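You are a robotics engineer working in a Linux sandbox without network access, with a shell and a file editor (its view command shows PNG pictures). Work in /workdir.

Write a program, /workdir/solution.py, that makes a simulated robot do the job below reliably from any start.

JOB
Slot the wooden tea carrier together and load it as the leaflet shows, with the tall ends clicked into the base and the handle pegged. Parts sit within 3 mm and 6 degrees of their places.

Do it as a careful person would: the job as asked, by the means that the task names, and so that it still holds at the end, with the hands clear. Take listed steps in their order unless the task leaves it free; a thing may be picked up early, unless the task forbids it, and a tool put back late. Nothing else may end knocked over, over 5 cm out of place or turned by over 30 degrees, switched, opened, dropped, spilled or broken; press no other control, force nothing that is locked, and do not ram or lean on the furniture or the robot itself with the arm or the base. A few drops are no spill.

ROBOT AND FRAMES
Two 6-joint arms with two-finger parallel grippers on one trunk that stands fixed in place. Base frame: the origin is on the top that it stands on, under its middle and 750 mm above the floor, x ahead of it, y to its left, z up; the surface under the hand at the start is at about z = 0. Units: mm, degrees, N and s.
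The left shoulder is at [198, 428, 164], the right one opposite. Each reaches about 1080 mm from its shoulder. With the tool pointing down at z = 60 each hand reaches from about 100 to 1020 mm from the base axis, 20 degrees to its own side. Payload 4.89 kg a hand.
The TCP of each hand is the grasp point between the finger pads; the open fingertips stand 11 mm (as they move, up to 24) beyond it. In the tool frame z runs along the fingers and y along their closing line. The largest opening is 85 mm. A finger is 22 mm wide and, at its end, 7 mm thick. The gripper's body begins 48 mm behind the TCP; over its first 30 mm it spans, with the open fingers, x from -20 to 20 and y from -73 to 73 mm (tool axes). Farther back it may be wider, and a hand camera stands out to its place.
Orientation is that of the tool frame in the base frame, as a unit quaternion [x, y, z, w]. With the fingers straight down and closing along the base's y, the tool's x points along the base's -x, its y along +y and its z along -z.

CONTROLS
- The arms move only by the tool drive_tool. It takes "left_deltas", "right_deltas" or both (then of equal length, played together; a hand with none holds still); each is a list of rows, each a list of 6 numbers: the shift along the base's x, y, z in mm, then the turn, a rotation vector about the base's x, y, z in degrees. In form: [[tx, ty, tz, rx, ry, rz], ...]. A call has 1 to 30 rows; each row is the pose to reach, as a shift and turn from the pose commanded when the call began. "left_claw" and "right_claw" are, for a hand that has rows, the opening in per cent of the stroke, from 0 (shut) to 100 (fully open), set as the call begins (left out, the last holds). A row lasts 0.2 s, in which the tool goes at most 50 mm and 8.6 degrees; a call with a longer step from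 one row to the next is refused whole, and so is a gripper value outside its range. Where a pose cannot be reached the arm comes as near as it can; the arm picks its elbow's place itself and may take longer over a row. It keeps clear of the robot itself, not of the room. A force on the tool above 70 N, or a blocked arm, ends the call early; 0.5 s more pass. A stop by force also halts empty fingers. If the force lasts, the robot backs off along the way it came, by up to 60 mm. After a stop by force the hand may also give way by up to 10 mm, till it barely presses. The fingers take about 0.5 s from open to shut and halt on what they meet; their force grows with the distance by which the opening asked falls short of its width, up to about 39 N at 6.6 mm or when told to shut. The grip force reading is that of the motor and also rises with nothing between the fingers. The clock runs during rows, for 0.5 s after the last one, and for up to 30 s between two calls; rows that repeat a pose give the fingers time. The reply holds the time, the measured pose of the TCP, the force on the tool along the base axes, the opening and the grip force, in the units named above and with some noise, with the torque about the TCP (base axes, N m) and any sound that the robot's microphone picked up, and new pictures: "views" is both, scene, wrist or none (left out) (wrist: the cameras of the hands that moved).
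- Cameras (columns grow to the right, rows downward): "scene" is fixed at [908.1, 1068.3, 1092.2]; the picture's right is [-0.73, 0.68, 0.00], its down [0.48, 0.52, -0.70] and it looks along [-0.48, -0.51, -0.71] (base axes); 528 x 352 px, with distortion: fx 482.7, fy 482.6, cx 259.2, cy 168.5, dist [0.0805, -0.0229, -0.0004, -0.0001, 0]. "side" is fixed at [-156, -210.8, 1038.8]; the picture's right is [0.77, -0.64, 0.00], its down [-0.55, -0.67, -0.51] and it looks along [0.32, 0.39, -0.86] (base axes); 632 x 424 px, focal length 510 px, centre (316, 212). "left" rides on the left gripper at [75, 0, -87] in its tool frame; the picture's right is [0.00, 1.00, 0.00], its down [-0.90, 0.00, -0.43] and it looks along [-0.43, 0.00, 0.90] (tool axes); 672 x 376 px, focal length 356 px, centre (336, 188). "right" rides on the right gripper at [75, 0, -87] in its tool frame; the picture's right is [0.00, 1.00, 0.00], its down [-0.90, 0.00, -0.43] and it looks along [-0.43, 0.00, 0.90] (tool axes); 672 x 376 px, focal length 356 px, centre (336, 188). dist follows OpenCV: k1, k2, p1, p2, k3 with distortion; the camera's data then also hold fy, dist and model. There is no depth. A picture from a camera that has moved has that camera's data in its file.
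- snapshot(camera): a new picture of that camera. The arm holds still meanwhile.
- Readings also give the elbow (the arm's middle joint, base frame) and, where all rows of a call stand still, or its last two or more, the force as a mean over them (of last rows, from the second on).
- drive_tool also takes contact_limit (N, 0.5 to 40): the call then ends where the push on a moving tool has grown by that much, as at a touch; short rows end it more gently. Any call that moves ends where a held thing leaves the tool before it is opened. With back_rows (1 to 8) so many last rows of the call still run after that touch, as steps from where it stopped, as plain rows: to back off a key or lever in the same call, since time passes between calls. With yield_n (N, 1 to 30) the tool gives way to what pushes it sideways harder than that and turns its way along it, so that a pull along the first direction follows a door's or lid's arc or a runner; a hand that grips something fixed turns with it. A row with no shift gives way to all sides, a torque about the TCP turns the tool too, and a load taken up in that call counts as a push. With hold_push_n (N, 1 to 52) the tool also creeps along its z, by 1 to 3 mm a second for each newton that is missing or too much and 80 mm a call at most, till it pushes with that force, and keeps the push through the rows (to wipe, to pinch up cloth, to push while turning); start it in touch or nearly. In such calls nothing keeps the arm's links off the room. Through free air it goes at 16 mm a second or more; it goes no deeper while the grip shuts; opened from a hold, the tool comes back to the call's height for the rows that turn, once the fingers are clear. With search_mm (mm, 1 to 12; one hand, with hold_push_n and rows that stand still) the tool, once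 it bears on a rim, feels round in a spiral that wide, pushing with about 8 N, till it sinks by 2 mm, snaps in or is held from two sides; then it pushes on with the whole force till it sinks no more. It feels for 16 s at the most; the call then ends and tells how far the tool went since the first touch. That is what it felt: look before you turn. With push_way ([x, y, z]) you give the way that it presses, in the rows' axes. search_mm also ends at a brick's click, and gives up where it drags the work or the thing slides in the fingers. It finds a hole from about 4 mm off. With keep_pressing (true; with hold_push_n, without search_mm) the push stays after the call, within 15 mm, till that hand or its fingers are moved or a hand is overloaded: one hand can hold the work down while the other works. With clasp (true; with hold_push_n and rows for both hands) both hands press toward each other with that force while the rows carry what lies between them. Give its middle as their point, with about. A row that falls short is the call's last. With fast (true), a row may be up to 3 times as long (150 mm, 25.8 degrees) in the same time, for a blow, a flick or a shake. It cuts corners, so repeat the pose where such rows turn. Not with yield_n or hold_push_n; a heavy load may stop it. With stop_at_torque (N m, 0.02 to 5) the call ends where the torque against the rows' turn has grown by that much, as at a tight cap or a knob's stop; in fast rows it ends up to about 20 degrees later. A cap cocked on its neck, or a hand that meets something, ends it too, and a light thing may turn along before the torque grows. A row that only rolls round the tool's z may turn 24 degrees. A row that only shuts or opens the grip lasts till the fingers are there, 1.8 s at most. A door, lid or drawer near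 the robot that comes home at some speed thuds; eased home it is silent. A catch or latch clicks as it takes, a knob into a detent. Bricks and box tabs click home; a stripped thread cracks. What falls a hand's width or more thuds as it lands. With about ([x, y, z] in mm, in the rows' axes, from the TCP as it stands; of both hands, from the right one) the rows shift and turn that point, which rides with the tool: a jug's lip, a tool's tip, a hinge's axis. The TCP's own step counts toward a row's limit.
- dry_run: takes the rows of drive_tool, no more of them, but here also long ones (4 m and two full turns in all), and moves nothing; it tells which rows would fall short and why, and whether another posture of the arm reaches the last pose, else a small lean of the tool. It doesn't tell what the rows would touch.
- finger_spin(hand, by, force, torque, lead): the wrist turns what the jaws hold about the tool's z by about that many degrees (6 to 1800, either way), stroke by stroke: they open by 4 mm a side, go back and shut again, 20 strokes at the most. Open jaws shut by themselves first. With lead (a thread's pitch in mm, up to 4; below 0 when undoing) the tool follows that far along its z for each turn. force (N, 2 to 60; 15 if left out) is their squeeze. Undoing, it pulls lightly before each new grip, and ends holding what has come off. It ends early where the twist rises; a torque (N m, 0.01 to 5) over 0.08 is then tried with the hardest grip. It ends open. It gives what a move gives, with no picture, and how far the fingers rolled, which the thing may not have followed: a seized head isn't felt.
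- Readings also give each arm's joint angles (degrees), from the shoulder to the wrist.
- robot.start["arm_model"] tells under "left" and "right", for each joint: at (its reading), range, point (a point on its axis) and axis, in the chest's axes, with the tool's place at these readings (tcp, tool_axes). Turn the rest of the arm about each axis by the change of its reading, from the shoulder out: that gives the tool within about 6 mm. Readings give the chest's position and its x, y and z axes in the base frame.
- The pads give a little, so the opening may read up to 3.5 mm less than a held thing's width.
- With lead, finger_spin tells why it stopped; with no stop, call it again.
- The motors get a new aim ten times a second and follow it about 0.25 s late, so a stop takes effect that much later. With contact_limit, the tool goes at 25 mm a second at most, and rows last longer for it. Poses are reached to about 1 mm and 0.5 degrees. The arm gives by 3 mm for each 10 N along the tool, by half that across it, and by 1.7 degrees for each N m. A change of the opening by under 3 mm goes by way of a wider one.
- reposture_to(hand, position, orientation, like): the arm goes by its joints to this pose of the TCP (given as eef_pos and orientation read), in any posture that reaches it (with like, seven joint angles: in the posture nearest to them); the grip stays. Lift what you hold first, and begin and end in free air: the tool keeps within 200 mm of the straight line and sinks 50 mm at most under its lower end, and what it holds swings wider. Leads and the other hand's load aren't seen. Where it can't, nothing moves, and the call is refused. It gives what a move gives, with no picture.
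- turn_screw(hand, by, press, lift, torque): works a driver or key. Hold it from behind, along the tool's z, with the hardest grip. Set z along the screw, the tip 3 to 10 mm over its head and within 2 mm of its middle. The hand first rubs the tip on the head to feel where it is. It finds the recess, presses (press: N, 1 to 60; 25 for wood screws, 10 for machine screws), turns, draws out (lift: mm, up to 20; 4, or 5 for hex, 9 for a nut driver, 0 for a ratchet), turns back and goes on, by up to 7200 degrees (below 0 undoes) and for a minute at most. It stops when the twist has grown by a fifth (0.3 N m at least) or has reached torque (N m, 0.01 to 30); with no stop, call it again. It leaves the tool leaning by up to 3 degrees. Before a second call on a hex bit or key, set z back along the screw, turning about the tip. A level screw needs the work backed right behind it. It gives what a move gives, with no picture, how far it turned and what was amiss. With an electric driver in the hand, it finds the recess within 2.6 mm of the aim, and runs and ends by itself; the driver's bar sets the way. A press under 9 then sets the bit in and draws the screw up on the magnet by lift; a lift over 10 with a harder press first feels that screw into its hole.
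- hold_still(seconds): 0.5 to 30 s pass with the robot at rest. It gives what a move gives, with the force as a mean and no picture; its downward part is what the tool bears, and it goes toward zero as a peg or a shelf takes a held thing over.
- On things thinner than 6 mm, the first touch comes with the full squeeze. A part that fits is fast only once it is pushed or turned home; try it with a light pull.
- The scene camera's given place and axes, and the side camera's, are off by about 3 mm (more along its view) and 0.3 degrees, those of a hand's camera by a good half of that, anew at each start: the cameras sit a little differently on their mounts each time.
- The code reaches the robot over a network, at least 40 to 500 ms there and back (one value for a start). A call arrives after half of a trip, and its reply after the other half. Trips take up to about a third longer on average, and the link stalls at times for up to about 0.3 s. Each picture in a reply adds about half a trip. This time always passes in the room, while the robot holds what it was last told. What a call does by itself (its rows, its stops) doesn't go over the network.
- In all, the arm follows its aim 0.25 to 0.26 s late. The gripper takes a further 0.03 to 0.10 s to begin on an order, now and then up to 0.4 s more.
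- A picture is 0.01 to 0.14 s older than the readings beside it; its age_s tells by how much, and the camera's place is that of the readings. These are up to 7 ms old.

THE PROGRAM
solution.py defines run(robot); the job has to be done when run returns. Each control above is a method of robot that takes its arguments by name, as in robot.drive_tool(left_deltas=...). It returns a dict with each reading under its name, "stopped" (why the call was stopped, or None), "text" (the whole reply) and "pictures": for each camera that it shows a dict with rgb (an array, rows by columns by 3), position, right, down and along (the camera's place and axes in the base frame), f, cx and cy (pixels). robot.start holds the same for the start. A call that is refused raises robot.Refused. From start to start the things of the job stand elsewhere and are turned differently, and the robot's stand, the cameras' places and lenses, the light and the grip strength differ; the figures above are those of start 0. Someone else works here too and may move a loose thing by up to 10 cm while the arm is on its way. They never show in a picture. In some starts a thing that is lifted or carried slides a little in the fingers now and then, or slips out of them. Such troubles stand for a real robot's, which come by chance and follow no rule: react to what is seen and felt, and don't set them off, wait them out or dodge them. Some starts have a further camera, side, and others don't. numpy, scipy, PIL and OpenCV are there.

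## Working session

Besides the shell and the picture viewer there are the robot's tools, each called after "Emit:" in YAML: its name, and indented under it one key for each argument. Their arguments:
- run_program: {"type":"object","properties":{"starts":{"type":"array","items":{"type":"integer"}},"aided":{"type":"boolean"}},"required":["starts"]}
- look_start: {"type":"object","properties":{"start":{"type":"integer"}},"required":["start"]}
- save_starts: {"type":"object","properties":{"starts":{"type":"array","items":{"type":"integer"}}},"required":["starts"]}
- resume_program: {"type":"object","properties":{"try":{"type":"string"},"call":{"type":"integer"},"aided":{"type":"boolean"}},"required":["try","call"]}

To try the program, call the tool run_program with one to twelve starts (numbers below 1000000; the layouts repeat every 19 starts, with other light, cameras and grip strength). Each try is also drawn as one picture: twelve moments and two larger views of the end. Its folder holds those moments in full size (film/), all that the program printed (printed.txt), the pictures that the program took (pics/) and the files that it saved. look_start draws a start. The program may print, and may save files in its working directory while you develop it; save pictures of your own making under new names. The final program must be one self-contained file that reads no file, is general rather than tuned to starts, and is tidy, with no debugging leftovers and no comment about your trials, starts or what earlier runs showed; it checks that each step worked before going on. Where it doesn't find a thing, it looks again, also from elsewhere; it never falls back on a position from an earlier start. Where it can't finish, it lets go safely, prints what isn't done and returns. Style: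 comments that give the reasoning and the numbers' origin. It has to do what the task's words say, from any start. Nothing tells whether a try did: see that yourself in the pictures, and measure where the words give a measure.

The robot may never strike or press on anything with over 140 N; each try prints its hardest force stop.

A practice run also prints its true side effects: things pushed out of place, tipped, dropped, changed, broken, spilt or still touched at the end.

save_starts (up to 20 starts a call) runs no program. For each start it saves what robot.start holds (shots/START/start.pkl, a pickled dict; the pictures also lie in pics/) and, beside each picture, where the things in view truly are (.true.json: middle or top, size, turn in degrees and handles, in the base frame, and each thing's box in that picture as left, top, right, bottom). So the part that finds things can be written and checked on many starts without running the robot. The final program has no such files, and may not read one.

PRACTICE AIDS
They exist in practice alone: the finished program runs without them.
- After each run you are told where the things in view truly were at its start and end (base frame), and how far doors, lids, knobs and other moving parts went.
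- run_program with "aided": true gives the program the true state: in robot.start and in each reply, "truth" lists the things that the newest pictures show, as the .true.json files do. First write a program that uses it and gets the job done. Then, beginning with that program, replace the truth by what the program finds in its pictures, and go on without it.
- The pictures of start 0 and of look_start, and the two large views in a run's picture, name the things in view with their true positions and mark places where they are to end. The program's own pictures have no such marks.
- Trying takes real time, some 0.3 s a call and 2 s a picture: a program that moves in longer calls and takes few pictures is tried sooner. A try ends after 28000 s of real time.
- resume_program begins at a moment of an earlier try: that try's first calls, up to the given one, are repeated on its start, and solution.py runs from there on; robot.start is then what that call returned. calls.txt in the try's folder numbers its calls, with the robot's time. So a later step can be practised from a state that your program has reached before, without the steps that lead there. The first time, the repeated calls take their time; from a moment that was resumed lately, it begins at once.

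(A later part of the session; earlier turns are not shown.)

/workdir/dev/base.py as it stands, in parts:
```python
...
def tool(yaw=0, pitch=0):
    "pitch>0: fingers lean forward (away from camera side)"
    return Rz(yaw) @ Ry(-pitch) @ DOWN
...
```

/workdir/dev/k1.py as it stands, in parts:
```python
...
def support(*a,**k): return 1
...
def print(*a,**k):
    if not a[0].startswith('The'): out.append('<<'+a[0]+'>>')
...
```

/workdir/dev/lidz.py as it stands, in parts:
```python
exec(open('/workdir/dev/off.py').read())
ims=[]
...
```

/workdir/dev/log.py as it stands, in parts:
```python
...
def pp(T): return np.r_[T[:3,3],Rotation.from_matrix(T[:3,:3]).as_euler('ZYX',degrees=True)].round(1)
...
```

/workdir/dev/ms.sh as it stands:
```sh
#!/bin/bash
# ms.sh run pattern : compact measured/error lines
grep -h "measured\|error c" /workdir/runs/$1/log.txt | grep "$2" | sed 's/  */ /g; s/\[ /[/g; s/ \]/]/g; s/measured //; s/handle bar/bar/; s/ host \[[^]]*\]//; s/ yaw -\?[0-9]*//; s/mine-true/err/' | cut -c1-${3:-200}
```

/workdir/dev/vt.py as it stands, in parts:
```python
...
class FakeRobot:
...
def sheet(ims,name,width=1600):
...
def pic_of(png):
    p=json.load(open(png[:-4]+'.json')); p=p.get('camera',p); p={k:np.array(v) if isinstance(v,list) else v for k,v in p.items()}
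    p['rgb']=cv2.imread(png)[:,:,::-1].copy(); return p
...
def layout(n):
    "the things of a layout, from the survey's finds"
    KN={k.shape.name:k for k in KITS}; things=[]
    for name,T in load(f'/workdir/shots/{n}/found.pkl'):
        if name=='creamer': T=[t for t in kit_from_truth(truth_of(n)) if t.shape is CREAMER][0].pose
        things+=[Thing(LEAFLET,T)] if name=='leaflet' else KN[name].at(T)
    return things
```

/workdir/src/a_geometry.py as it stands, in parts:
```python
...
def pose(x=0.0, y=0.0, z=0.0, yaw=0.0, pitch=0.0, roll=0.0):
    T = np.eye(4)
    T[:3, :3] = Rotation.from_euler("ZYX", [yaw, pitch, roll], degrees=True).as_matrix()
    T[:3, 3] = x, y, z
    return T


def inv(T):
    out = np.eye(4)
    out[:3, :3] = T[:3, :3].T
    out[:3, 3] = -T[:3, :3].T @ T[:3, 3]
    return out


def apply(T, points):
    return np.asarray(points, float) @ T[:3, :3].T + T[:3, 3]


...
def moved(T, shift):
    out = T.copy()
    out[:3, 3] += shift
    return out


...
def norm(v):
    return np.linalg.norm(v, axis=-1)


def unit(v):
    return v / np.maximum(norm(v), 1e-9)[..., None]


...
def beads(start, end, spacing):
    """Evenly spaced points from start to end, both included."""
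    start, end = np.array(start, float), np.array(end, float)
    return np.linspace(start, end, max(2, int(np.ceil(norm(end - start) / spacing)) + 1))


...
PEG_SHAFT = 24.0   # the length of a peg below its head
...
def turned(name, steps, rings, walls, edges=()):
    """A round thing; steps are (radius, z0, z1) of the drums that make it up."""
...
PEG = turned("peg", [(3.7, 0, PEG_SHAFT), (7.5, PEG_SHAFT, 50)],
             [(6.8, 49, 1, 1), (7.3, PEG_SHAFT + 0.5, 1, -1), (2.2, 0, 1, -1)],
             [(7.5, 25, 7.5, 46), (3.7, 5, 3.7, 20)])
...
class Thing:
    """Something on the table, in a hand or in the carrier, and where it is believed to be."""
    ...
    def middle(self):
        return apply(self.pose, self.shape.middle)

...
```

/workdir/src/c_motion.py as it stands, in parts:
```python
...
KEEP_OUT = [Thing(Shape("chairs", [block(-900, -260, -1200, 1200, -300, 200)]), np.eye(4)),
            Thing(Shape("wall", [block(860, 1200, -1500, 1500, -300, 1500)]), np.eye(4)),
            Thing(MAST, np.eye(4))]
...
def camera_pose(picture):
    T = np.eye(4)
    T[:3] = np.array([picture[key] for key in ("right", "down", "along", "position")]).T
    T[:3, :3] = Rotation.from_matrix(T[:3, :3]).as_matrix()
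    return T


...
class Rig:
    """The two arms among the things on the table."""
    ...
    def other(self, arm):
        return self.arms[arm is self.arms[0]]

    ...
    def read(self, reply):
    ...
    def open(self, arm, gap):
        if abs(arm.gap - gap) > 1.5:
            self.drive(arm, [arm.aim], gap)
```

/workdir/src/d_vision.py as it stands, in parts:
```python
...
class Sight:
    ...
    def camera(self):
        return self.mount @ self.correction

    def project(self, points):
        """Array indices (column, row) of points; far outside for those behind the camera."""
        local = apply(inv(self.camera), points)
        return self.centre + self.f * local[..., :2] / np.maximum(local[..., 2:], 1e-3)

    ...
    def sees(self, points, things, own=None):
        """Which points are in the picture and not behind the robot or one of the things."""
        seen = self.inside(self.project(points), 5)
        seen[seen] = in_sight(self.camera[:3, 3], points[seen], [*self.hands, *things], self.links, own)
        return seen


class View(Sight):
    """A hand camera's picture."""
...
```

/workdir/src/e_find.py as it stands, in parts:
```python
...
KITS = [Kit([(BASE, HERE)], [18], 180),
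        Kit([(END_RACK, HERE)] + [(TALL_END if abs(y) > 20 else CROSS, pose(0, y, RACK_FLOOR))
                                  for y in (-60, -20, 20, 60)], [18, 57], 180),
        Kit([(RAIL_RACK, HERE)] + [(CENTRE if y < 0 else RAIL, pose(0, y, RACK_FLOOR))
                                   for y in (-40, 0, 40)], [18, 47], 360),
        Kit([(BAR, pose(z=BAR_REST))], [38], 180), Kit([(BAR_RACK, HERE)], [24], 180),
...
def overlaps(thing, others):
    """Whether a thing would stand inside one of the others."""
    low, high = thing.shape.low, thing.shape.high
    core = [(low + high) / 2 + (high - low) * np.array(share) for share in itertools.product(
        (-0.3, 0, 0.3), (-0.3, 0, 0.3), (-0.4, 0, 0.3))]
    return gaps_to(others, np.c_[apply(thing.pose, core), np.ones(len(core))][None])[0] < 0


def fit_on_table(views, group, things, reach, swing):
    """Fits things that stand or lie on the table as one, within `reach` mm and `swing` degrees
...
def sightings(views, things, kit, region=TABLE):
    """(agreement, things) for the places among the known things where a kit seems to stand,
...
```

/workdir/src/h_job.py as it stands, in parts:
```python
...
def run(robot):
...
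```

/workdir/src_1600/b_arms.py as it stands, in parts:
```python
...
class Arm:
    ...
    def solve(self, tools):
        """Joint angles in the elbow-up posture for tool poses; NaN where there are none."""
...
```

View /workdir/v/sv.png

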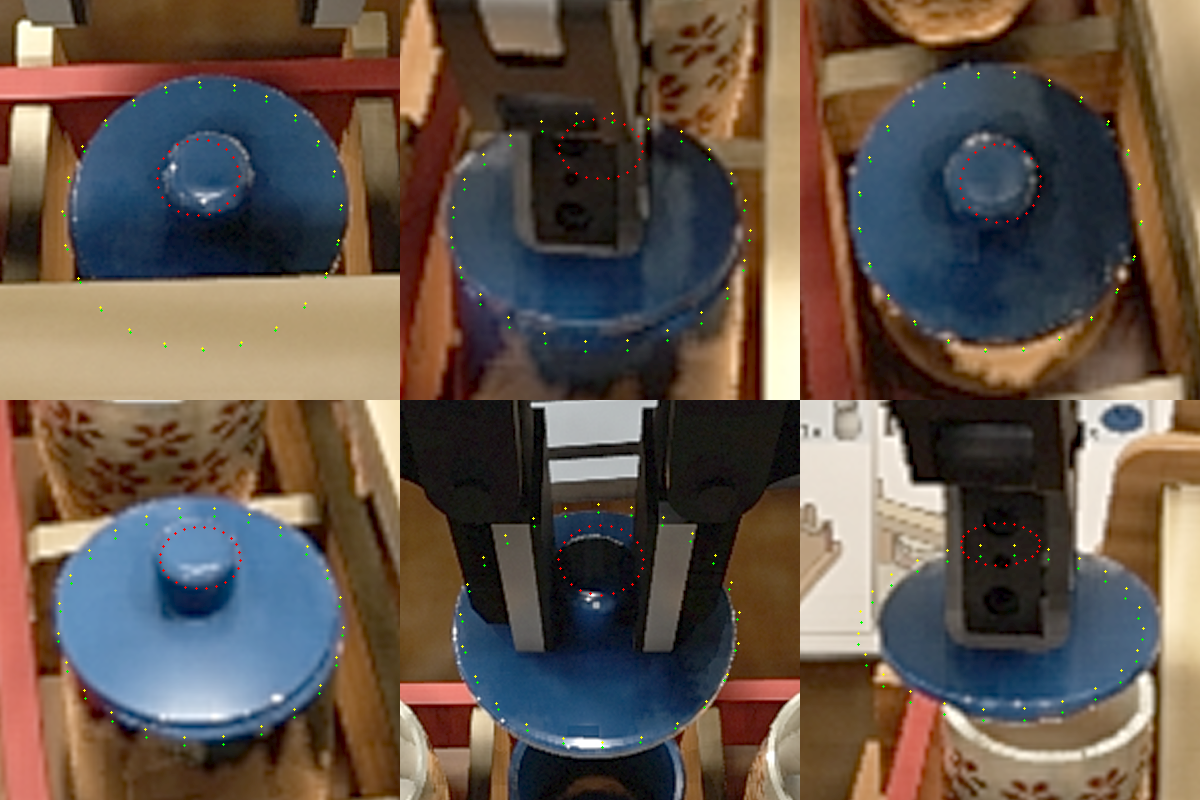

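```bash
cd /workdir && ls -t dev | head -50; cat dev/vt.py | head -80; ls runs | tail -30
```

```text
lidz.py
ms.sh
t1.py
off.py
k1.py
log.py
lg.sh
tr.py
blob.py
x5.py
map.py
fake.py
x4.py
replay.py
crop.py
sheet.py
x3.py
x2.py
x1.py
s2.py
state.py
p1.py
vt.py
truth.py
s1.py
g1.py
e5.py
e4.py
e3.py
util.py
e2.py
show.py
e1.py
base.py
import sys, glob, pickle, time
src=''.join(open(f).read() for f in sorted(glob.glob('/workdir/src/*.py')))
exec(src)
np.set_printoptions(precision=2, suppress=True, linewidth=170)
def load(f): return pickle.load(open(f,'rb'))
class FakeRobot:
    def __init__(s,n=0): s.start=load(f'/workdir/shots/{n}/start.pkl')
    class Refused(Exception): pass
def view_of(f, rig):
    d=load(f); rig.read(d['read']); p=d['pic']
    arm=min(rig.arms,key=lambda a:norm(a.tool[:3,3]-p['position']))
    arm.tool=moved(camera_pose(p)@inv(arm.lens),arm.level*Z)
    return View(arm,rig.other(arm),p)
SH={'grooved base':BASE,'tall end':TALL_END,'cross board':CROSS,'centre board':CENTRE,'side rail':RAIL,'handle bar':BAR,'locking peg':PEG,'flowered tea cup':CUP,'steel creamer':CREAMER,'blue sugar pot':POT,'blue pot lid':LID}
def draw(view, members, things=(), s=2, crop=None, gain=1.0):
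    im=(255*(view.rgb[:,:,::-1]/255.)**(1/gain)).astype(np.uint8)
    im=cv2.resize(im,None,fx=s,fy=s,interpolation=cv2.INTER_CUBIC)
    P,T,E=edges_in(view,list(members),things)
    uv=(view.project(P)+.5)*s-.5
    for p in uv: cv2.circle(im,tuple(np.round(p*8).astype(int)),6,(0,255,0),-1,cv2.LINE_AA,3)
    if crop is not None and len(uv):
        a=np.maximum(uv.min(0)-crop*s,0).astype(int); b=(uv.max(0)+crop*s).astype(int); im=im[a[1]:b[1],a[0]:b[0]]
    return np.ascontiguousarray(im[::-1,::-1])
def sheet(ims,name,width=1600):
    rows=[];row=[];w=0
    for i in ims:
        if row and w+i.shape[1]>width: rows.append(row);row=[];w=0
        row.append(i);w+=i.shape[1]+3
    rows.append(row)
    rows=[np.hstack([np.pad(i,((0,max(j.shape[0] for j in r)-i.shape[0]+3),(0,3),(0,0))) for i in r]) for r in rows]
    W=max(r.shape[1] for r in rows)
    cv2.imwrite(f'/workdir/v/{name}.png',np.vstack([np.pad(r,((0,0),(0,W-r.shape[1]),(0,0))) for r in rows]))
def pp(T): return np.r_[T[:3,3],Rotation.from_matrix(T[:3,:3]).as_euler('ZYX',degrees=True)]
exec(open('/workdir/dev/truth.py').read())
def pic_of(png):
    p=json.load(open(png[:-4]+'.json')); p=p.get('camera',p); p={k:np.array(v) if isinstance(v,list) else v for k,v in p.items()}
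    p['rgb']=cv2.imread(png)[:,:,::-1].copy(); return p
def survey_of(n):
    d=sorted(glob.glob(f'/workdir/runs/007_start{n}')+glob.glob(f'/workdir/runs/010_start{n}'))[-1]
    rb=FakeRobot(n); rig=Rig(rb); views=[]
    for a in rig.arms: a.tool=moved(a.tool,(420-a.tool[2,3])*Z); a.q=a.solve(a.tool)[0]
    for f in sorted(glob.glob(d+'/pics/*.png')):
        if '/000_' in f: continue
        arm=[a for a in rig.arms if a.name in f.split('/')[-1]][0]
        p=dict(rb.start['pictures'][arm.name]); p.update(pic_of(f))
        arm.tool=camera_pose(p)@inv(arm.lens); arm.q=arm.solve(arm.tool)[0]
        views.append(View(arm,rig.other(arm),p))
    return rig,views
def layout(n):
    "the things of a layout, from the survey's finds"
    KN={k.shape.name:k for k in KITS}; things=[]
    for name,T in load(f'/workdir/shots/{n}/found.pkl'):
        if name=='creamer': T=[t for t in kit_from_truth(truth_of(n)) if t.shape is CREAMER][0].pose
        things+=[Thing(LEAFLET,T)] if name=='leaflet' else KN[name].at(T)
    return things
## 22 Dec 13:10
src: a_geometry b_arms c_motion d_vision e_find f_eyes g_plan h_job. Survey+calibrate works on real sim (run 011, state_41.pkl). shots/N/found.pkl = found layout (dev/vt.py layout(n)); dev/p1.py = offline plan check.
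dev/state.py: Counting, save_state, load_state, shot; ./blob.sh runs/X CALL -> dev/blob.py (BLOB, CALL) for resume.
Offline infeasible so far: creamer turn (1,15), bar corridor (8,13), lying peg (8), near-base things (8 creamer,10 lid,11 bar+peg,13 peg,17 pot)
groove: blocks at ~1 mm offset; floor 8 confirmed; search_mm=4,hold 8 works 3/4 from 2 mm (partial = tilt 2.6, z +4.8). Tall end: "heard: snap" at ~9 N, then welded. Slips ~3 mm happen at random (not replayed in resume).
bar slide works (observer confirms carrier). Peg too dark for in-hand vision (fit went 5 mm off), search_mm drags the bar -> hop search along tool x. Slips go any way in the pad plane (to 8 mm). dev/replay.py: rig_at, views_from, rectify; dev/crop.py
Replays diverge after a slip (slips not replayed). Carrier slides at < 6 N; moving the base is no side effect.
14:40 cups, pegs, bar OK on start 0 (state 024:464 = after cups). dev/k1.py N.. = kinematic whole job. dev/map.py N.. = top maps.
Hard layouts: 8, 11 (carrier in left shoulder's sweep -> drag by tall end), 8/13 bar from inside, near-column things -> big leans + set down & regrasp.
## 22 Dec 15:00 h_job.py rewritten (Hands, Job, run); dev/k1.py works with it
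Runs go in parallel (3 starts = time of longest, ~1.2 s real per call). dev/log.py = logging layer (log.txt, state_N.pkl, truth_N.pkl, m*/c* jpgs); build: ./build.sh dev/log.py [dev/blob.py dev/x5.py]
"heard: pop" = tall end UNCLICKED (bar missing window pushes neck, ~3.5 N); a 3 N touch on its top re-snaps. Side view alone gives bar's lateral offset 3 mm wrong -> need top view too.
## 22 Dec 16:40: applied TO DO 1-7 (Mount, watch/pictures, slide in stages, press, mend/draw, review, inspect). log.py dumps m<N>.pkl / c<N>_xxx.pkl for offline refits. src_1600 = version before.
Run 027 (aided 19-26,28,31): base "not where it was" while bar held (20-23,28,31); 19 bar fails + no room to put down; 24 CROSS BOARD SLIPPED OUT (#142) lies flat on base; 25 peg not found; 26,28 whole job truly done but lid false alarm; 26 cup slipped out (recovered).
010_start7
010_start8
011_start0
012_start0
013_start0
014_start0
015_start0
016_start0
017_start0
018_start0
019_start0
020_start0
021_start0
022_start0
023_start0
024_start0
025_start1
025_start2
025_start3
026_start3
027_start19
027_start20
027_start21
027_start22
027_start23
027_start24
027_start25
027_start26
027_start28
027_start31
```

```bash
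cd /workdir && dev/ms.sh 027_start28 "cup" 170; dev/ms.sh 027_start26 "cup\|pot\|cream\|lid" 170
```

```text
 m554 cup 2 slip [-2. 1.2 -1. 0.9 1.1 -0.] sup [57 68] goal [2.7 0.1 129.8 0.1 -1. 1.3] TRUE [77.1 38.9 173.] tilt 1 err [-0.1 -0.1 -0.1] tilt 1.6
 m567 cup 2 slip [0.1 0.3 9.1 0.8 -0.5 0.] sup [55 65] goal [4. 2.7 125.4 0.1 0.4 0.7] TRUE [74.8 41.7 168.] tilt 1 err [-0.1 -0.1 0.5] tilt 0.7
 error c582 cup 2 0.23 [0.4 0.5 0.1 -0.] sup 0.81 TRUE [75.2 37.7 43.] tilt 0 err [0.4 -0.1 0.1] tilt 0.1
 m603 cup 2 slip [2. 1.7 -0.3 -0.9 -0.4 0.] sup [38 61] goal [-5.1 2.9 133.6 0.1 -0.5 1.2] TRUE [-75.2 41.8 177.] tilt 1 err [0.3 1.2 -0.3] tilt 1.2
 error c616 cup 2 0.62 [1. -1.5 0.5 -0.] sup 0.72 TRUE [-76.4 34.7 43.] tilt 0 err [-0.8 1.1 0.3] tilt 0.1
 error c632 cup 1 0.65 [-1.3 1.5 0.3 -0.] sup 0.75 TRUE [-74.7 37.8 43.] tilt 0 err [-0.2 0.9 0.1] tilt 0.2
 error c635 cup 2 0.64 [-1.2 1.4 0.2 -0.] sup 0.73 TRUE [-74.7 37.8 43.] tilt 0 err [-0.2 0.9 0.2] tilt 0.2
 error c651 cup 1 0.69 [0.1 2.1 0.3 -0.] sup 0.76 TRUE [-73.6 37. 43.] tilt 0 err [-0.4 0.7 0.1] tilt 0.2
 error c654 cup 2 0.68 [0.1 2. 0.3 -0.] sup 0.72 TRUE [-73.6 36.9 43.] tilt 0 err [-0.4 0.7 0.2] tilt 0.2
 error c673 cup 1 0.82 [1.6 1.9 0.3 -0.] sup 0.74 TRUE [-73.4 35. 43.] tilt 0 err [-0.4 1.1 0.1] tilt 0.2
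 error c676 cup 2 0.81 [1.5 1.9 0.3 -0.] sup 0.71 TRUE [-73.4 34.9 43.] tilt 0 err [-0.4 1.2 0.2] tilt 0.1
 m696 cup 2 slip [-1.9 1. -0.4 0.4 5.1 -0.] sup [77 56] goal [2.1 2. 134.1 -0.2 -5. 0.3] TRUE [75.8 -38.8 177.] tilt 5 err [-0.5 0.1 -0.2] tilt 5.1
 error c711 cup 2 0.12 [-0.3 -0. 0.1 0.] sup 0.82 TRUE [76.6 -36.6 43.] tilt 0 err [-0.3 -0.6 -0.1] tilt 0.1
 m731 cup 2 slip [1.4 2.2 -0.3 0.1 0.2 0.] sup [71 70] goal [2.6 4. 135.7 0.4 0. -0.2] TRUE [-73.8 -41.6 178.] tilt 0 err [-0.1 0.1 0.6] tilt 0.2
 error c743 cup 2 0.32 [0.7 -0.6 -0.1 -0.] sup 0.74 TRUE [-76.2 -37.8 43.] tilt 0 err [-0.7 0.4 -0.2] tilt 0.1
 m442 cup 2 slip [0.5 0.4 -0.3 0.9 0.1 0.] sup [59 56] goal [-3.1 1.5 133.3 -0.2 0.1 0.8] TRUE [75.7 -40.7 177.] tilt 1 err [0.2 0.4 -0.8] tilt 0.8
 error c457 cup 2 0.3 [-0.3 -0.8 -0.1 -0.] sup 0.68 TRUE [76.7 -37.6 43.] tilt 0 err [0.2 0.5 -0.2] tilt 0.1
 m475 cup 2 slip [0.9 1.2 -0. -0.1 -0.2 -0.] sup [58 53] goal [3.4 2.5 133.4 0.1 -0.1 0.2] TRUE [-74.2 -41.6 177.] tilt 1 err [-0. 0.3 -0.5] tilt 0.0
 error c488 cup 2 0.2 [-0.1 0.6 -0. -0.] sup 0.75 TRUE [-75.3 -36.4 43.] tilt 0 err [-0. -0.6 0.1] tilt 0.1
 m508 cup 2 slip [0.8 1.4 -0.3 -0.6 -0.2 -0.] sup [55 58] goal [-3.5 2.6 134.5 -0.1 -0.2 0.7] TRUE [-73.8 40.6 177.] tilt 1 err [0.3 0.2 0.5] tilt 0.7
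 error c518 cup 2 0.21 [0.1 0.4 0.5 -0.] sup 0.69 TRUE [-75.7 36.6 43.] tilt 0 err [0.1 0.4 0.4] tilt 0.1
 m552 cup 2 slip [1.7 0.4 -0.7 1. -0.2 -0.] sup [58 62] goal [4.2 0.8 133.8 0.1 0.3 0.6] TRUE [76.2 41.5 176.] tilt 1 err [-0.2 0.3 0.5] tilt 0.9
 error c567 cup 2 0.23 [-0.1 0.7 0.2 0.] sup 0.7 TRUE [75.3 36.5 43.] tilt 0 err [0.2 0.5 -0.2] tilt 0.3
 m584 sugar pot 2 slip [1.1 -0.9 -0.5 -1.4 -0. -0.] sup [56 63] goal [-3.7 3.6 132.2 -0.4 -0.2 -0.8] TRUE [-1.2 -42. 170.] tilt 1 err [-0.2 -0. 0.3] tilt 0.7
 error c598 sugar pot 2 1.08 [-0.5 -3.2 0.4 0.] sup 0.69 TRUE [3.7 -35.9 38.] tilt 0 err [-0.6 0.2 0.4] tilt 0.2
 error c614 sugar pot 1 0.12 [-0.1 -0.3 0.1 0.] sup 0.69 TRUE [0.7 -38. 38.] tilt 0 err [-0.3 1.1 0.1] tilt 0.1
 m631 creamer 2 slip [0.7 0.8 -1.6 0.3 -0. 0.] sup [34 46] goal [2.7 -0.9 134.8 -0.1 -0.1 0.4] TRUE [1.2 40. 179.] tilt 1 err [0.2 0.1 1.7] tilt 0.5
 error c646 creamer 2 0.18 [0.1 0.5 0. 0.2] sup 0.58 TRUE [0.3 37. 46.] tilt 0 err [-0.7 0.2 -0.1] tilt 0.2
 m665 lid 2 slip [2.9 -1.4 -2.2 -1.5 -2. -0.] sup [39 55] goal [-3.6 0.5 84. -0.1 -1.8 1.6] TRUE [0.8 -42. 157.] tilt 0 err [-0.2 0.4 1.1] tilt 2.5
 m678 lid 2 slip [-1.3 -0.1 -1.8 0.2 2.1 -0.] sup [38 34] goal [0.8 0. 3. 0. 2.4 -0.1] TRUE [0.7 -37. 74.] tilt 1 err [-0.2 1.1 3.] tilt 2.2
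 error c683 lid 2 None [0. 0. 0. -0.] sup 0.17 TRUE [1.7 -38. 74.] tilt 0 err [-1.6 0.8 -0.1] tilt 0.2
 error c686 lid 3 None [0. 0. 0. -0.] sup 0.19 TRUE [1.7 -38. 74.] tilt 0 err [-1.6 0.9 -0.] tilt 0.1
 error c688 lid 4 None [0. 0. 0. 0.] sup 0.24 TRUE [1.7 -38. 74.] tilt 0 err [-1.6 0.9 -0.] tilt 0.1
```

```bash
cd /workdir && cat dev/truth.py | head -40; cat runs/027_start25/log.txt | grep -v "^   #[0-9]* t" | cut -c1-150 | head -70; ls runs/027_start25/pics/*.png | wc -l
```

```text
import json, glob
SH={'grooved base':BASE,'tall end board':TALL_END,'cross board':CROSS,'centre board':CENTRE,'side rail':RAIL,'handle bar':BAR,'locking peg':PEG,'flowered tea cup':CUP,'steel creamer':CREAMER,'blue sugar pot':POT,'blue pot lid':LID}
def from_truth(t):
    sh=SH[t['name']]; yaw=t['yaw']+(90 if sh in (CROSS,TALL_END) else -90 if sh is CREAMER else 0)
    if sh is PEG and t['tilt']>45: return Thing(sh,pose(*t['centre'],yaw,90)@pose(0,0,-25))
    return Thing(sh,pose(*t['centre'][:2],t['foot_top_z'][0],yaw))
def kit_from_truth(truth):
    th=[from_truth(t) for t in truth if t['name'] in SH]
    def group(*m):
        m=list(m)
        for t in m: t.group=m
    cr=[t for t in th if t.shape is CROSS]; mid=cr[0].pose.copy(); mid[:3,3]=(cr[0].pose[:3,3]+cr[1].pose[:3,3])/2
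    th=[t for t in th if t.shape is not TALL_END]; th+=[Thing(TALL_END,mid@pose(0,y,0)) for y in (-60,60)]
    th.append(Thing(END_RACK,mid@pose(0,0,-5))); group(th[-1],*[t for t in th if t.shape in (CROSS,TALL_END)])
    rl=[t for t in th if t.shape is RAIL]; c=[t for t in th if t.shape is CENTRE][0]
    rl.sort(key=lambda t:norm(t.pose[:3,3]-c.pose[:3,3]))
    th.append(Thing(RAIL_RACK,rl[0].pose@pose(0,0,-5))); group(th[-1],c,*rl)
    b=[t for t in th if t.shape is BAR][0]
    th.append(Thing(BAR_RACK,b.pose@pose(0,0,-24)@pose(0,-18*np.sign(b.pose[1,1]),0))); group(th[-1],b)
    return th
def truth_of(n):
    out={}
    for f in glob.glob(f'/workdir/shots/{n}/pics/*.true.json'):
        for t in json.load(open(f))['things']: out[(t['name'],tuple(t['centre']))]=t
    return list(out.values())
   #4 snap left
   #6 snap right
   #8 snap left
   #10 snap right
   #12 snap left
   #14 snap right
   #16 snap left
   #19 snap left
   #21 snap left
   #23 snap left
   #26 snap right
   #28 snap right
   #30 snap right
   #33 snap left
 confirm creamer True [-0.6  1.3 -1.4] 0.69
   #36 snap left
 confirm peg False [0. 0. 0.] 0.32
   #38 snap left
   #40 snap right
   #42 snap left
   #44 snap right
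   #46 snap left
   #48 snap right
   #51 snap right
   #53 snap right
>> Giving up: a peg is nowhere to be seen.
>> Not done: tall end not in its place, tall end not in its place, cross board not in its place, cross board not in its place, centre board not in its
== end at #53 real 186s cpu 41s
27
```

```bash
cd /workdir && cat >> dev/off.py <<'E'
def views_of(run, first=0, last=10**6, rig=None):
    "the hand pictures of a run as Views (arm gaps open), by call number"
    n=int(run.split('start')[1]); rb=FakeRobot(n%19); rig=rig or Rig(rb); views={}
    for a in rig.arms: a.tool=moved(a.tool,(420-a.tool[2,3])*Z); a.q=a.solve(a.tool)[0]
    for f in sorted(glob.glob(f'/workdir/runs/{run}/pics/*.png')):
        k=int(f.split('/')[-1].split('_')[0])
        if k==0 or k>last: continue
        arm=[a for a in rig.arms if a.name in f.split('/')[-1]][0]
        p=dict(rb.start['pictures'][arm.name]); p.update(pic_of(f))
        arm.tool=camera_pose(p)@inv(arm.lens); arm.q=arm.solve(arm.tool)[0]
        if k>=first: views[k]=View(arm,rig.other(arm),p)
    return rig,views
E
cat > dev/t2.py <<'E'
exec(open('/workdir/dev/off.py').read())
rig,vs=views_of('027_start25'); print(list(vs))
things=layout(6); pegs=[t for t in things if t.shape is PEG]; rest=[t for t in things if t.shape is not PEG]
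print([pp(p.pose) for p in pegs])
ims=[]
for p in pegs:
    for k,v in vs.items():
        if v.sees(p.middle[None]+15*Z,rest+KEEP_OUT)[0]:
            c=v.project(p.middle); h=40*v.f/norm(p.middle-v.camera[:3,3]); M=np.array([[-80/h,0,80+80/h*c[0]],[0,-80/h,80+80/h*c[1]]])
            im=cv2.warpAffine(v.rgb[:,:,::-1],M,(160,160),flags=cv2.INTER_CUBIC); cv2.putText(im,f'{k} {support([v],[p],rest):.2f}',(2,14),0,.5,(0,255,255)); ims.append(im)
sheet(ims,'sv',1500)
views=list(vs.values())
for m in (7,13,23):
    print(m,[(round(s,2),pp(g[0].pose)[[0,1,4]].round()) for s,g in sightings(views[:m],KEEP_OUT+rest,KITS[-1])])
E
python3 dev/t2.py
```

```text
[5, 7, 10, 12, 15, 17, 20, 24, 27, 29, 33, 36, 38, 43, 47, 50, 53, 55, 59, 62, 65, 69, 72]
[array([409.91, 492.28,  -0.  ,  -0.  ,   0.  ,  -0.  ]), array([167.56,  47.91,  -0.  ,  -0.  ,   0.  ,   0.  ])]
7 [(np.float64(0.54), array([409., 491.,   0.])), (np.float64(0.26), array([167.,  47.,   0.])), (np.float64(0.24), array([230., 421.,  90.])), (np.float64(0.09), array([385., 472.,  90.])), (np.float64(0.07), array([  4., -77.,   0.])), (np.float64(0.05), array([178., 417.,   0.])), (np.float64(0.01), array([-21., -86.,  -0.]))]
13 [(np.float64(0.47), array([409., 491.,  -0.])), (np.float64(0.27), array([167.,  46.,   0.])), (np.float64(0.12), array([386., 512.,  90.])), (np.float64(0.05), array([467., 420.,   0.])), (np.float64(0.03), array([  -0., -114.,   90.])), (np.float64(0.01), array([178., 417.,   0.])), (np.float64(0.01), array([-21., -86.,  -0.]))]
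23 [(np.float64(0.45), array([410., 492.,  -0.])), (np.float64(0.24), array([167.,  46.,  -0.])), (np.float64(0.1), array([234., 500.,  90.])), (np.float64(0.1), array([467., 412.,   0.])), (np.float64(0.09), array([377., 440.,  90.])), (np.float64(0.07), array([129.,  35.,  90.])), (np.float64(0.06), array([380., 519.,  90.])), (np.float64(0.05), array([392., 516.,  90.])), (np.float64(0.0), array([182., 431.,  -0.]))]
```

View /workdir/v/sv.png

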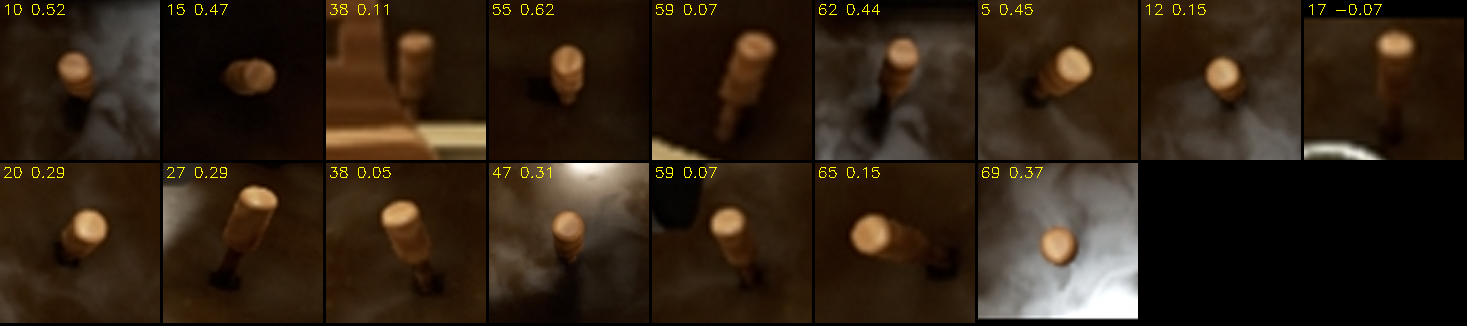

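```bash
cd /workdir && cat > dev/t3.py <<'E'
exec(open('/workdir/dev/off.py').read())
H=PEG_SHAFT
steps=[(3.7, 0, H), (7.5, H, 50)]
models={'old':PEG,
 'head':turned('peg',steps,[(6.8,49,1,1),(7.3,H+.5,1,-1)],[(7.5,25,7.5,46)]),
 'head2':turned('peg',steps,[(7.3,48.5,1,1),(7.3,H+.5,1,-1)],[(7.5,25,7.5,46)]),
 'head3':turned('peg',steps,[(7.5,47.5,1,1)],[(7.5,25,7.5,46)]),
 'head4':turned('peg',steps,[(7.0,49.5,1,1)],[(7.5,25,7.5,46)]),
 'full2':turned('peg',steps,[(7.3,48.5,1,1),(7.3,H+.5,1,-1)],[(7.5,25,7.5,46),(3.7,5,3.7,20)]),
}
rows=[];false=[]
rng=np.random.default_rng(0)
for n in (19,20,21,22,23,24,25,26,28,31):
    rig,vs=views_of(f'027_start{n}',0,60); things=layout(n%19); pegs=[t for t in things if t.shape is PEG]; rest=[t for t in things if t.shape is not PEG]
    for p in pegs:
        for k,v in vs.items():
            r=v.camera[:3,3]-p.middle
            if norm(r)<520 and v.sees(apply(p.pose,beads((0,0,25),(0,0,50),8)),rest+KEEP_OUT).all():
                row=[np.degrees(np.arcsin(r[2]/norm(r))),norm(r)]
                for m in models.values():
                    t=Thing(m,p.pose.copy()); row.append(fit_on_table([v],[t],rest,8,0))
                rows.append(row)
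                q=moved(p.pose,np.r_[unit(rng.normal(size=2))*rng.uniform(40,90),0]); t=Thing(PEG,q)
                if not overlaps(t,rest): false.append([fit_on_table([v],[Thing(m,q.copy())],rest,8,0) for m in models.values()])
rows=np.array(rows); false=np.array(false); print(list(models),len(rows))
for lo,hi in ((0,50),(50,65),(65,78),(78,91)):
    r=rows[(rows[:,0]>lo)&(rows[:,0]<=hi)]; print(lo,hi,len(r),'min',r[:,2:].min(0),'p20',np.percentile(r[:,2:],20,0),'med',np.median(r[:,2:],0))
print('false p90',np.percentile(false,90,0),'max',false.max(0))
E
python3 dev/t3.py
```

```text
['old', 'head', 'head2', 'head3', 'head4', 'full2'] 54
0 50 17 min [-0.   -0.01 -0.03 -0.   -0.03 -0.02] p20 [0.12 0.13 0.14 0.14 0.15 0.07] med [0.46 0.61 0.59 0.64 0.63 0.53]
50 65 9 min [0.37 0.52 0.52 0.61 0.6  0.43] p20 [0.45 0.66 0.66 0.66 0.66 0.51] med [0.54 0.73 0.73 0.7  0.73 0.62]
65 78 24 min [0.32 0.42 0.39 0.37 0.4  0.31] p20 [0.45 0.64 0.64 0.63 0.62 0.48] med [0.53 0.73 0.73 0.69 0.72 0.55]
78 91 4 min [0.42 0.41 0.37 0.24 0.37 0.37] p20 [0.51 0.51 0.44 0.37 0.47 0.44] med [0.61 0.6  0.55 0.52 0.58 0.55]
false p90 [0.17 0.18 0.18 0.2  0.2  0.21] max [0.46 0.46 0.48 0.42 0.41 0.46]
```

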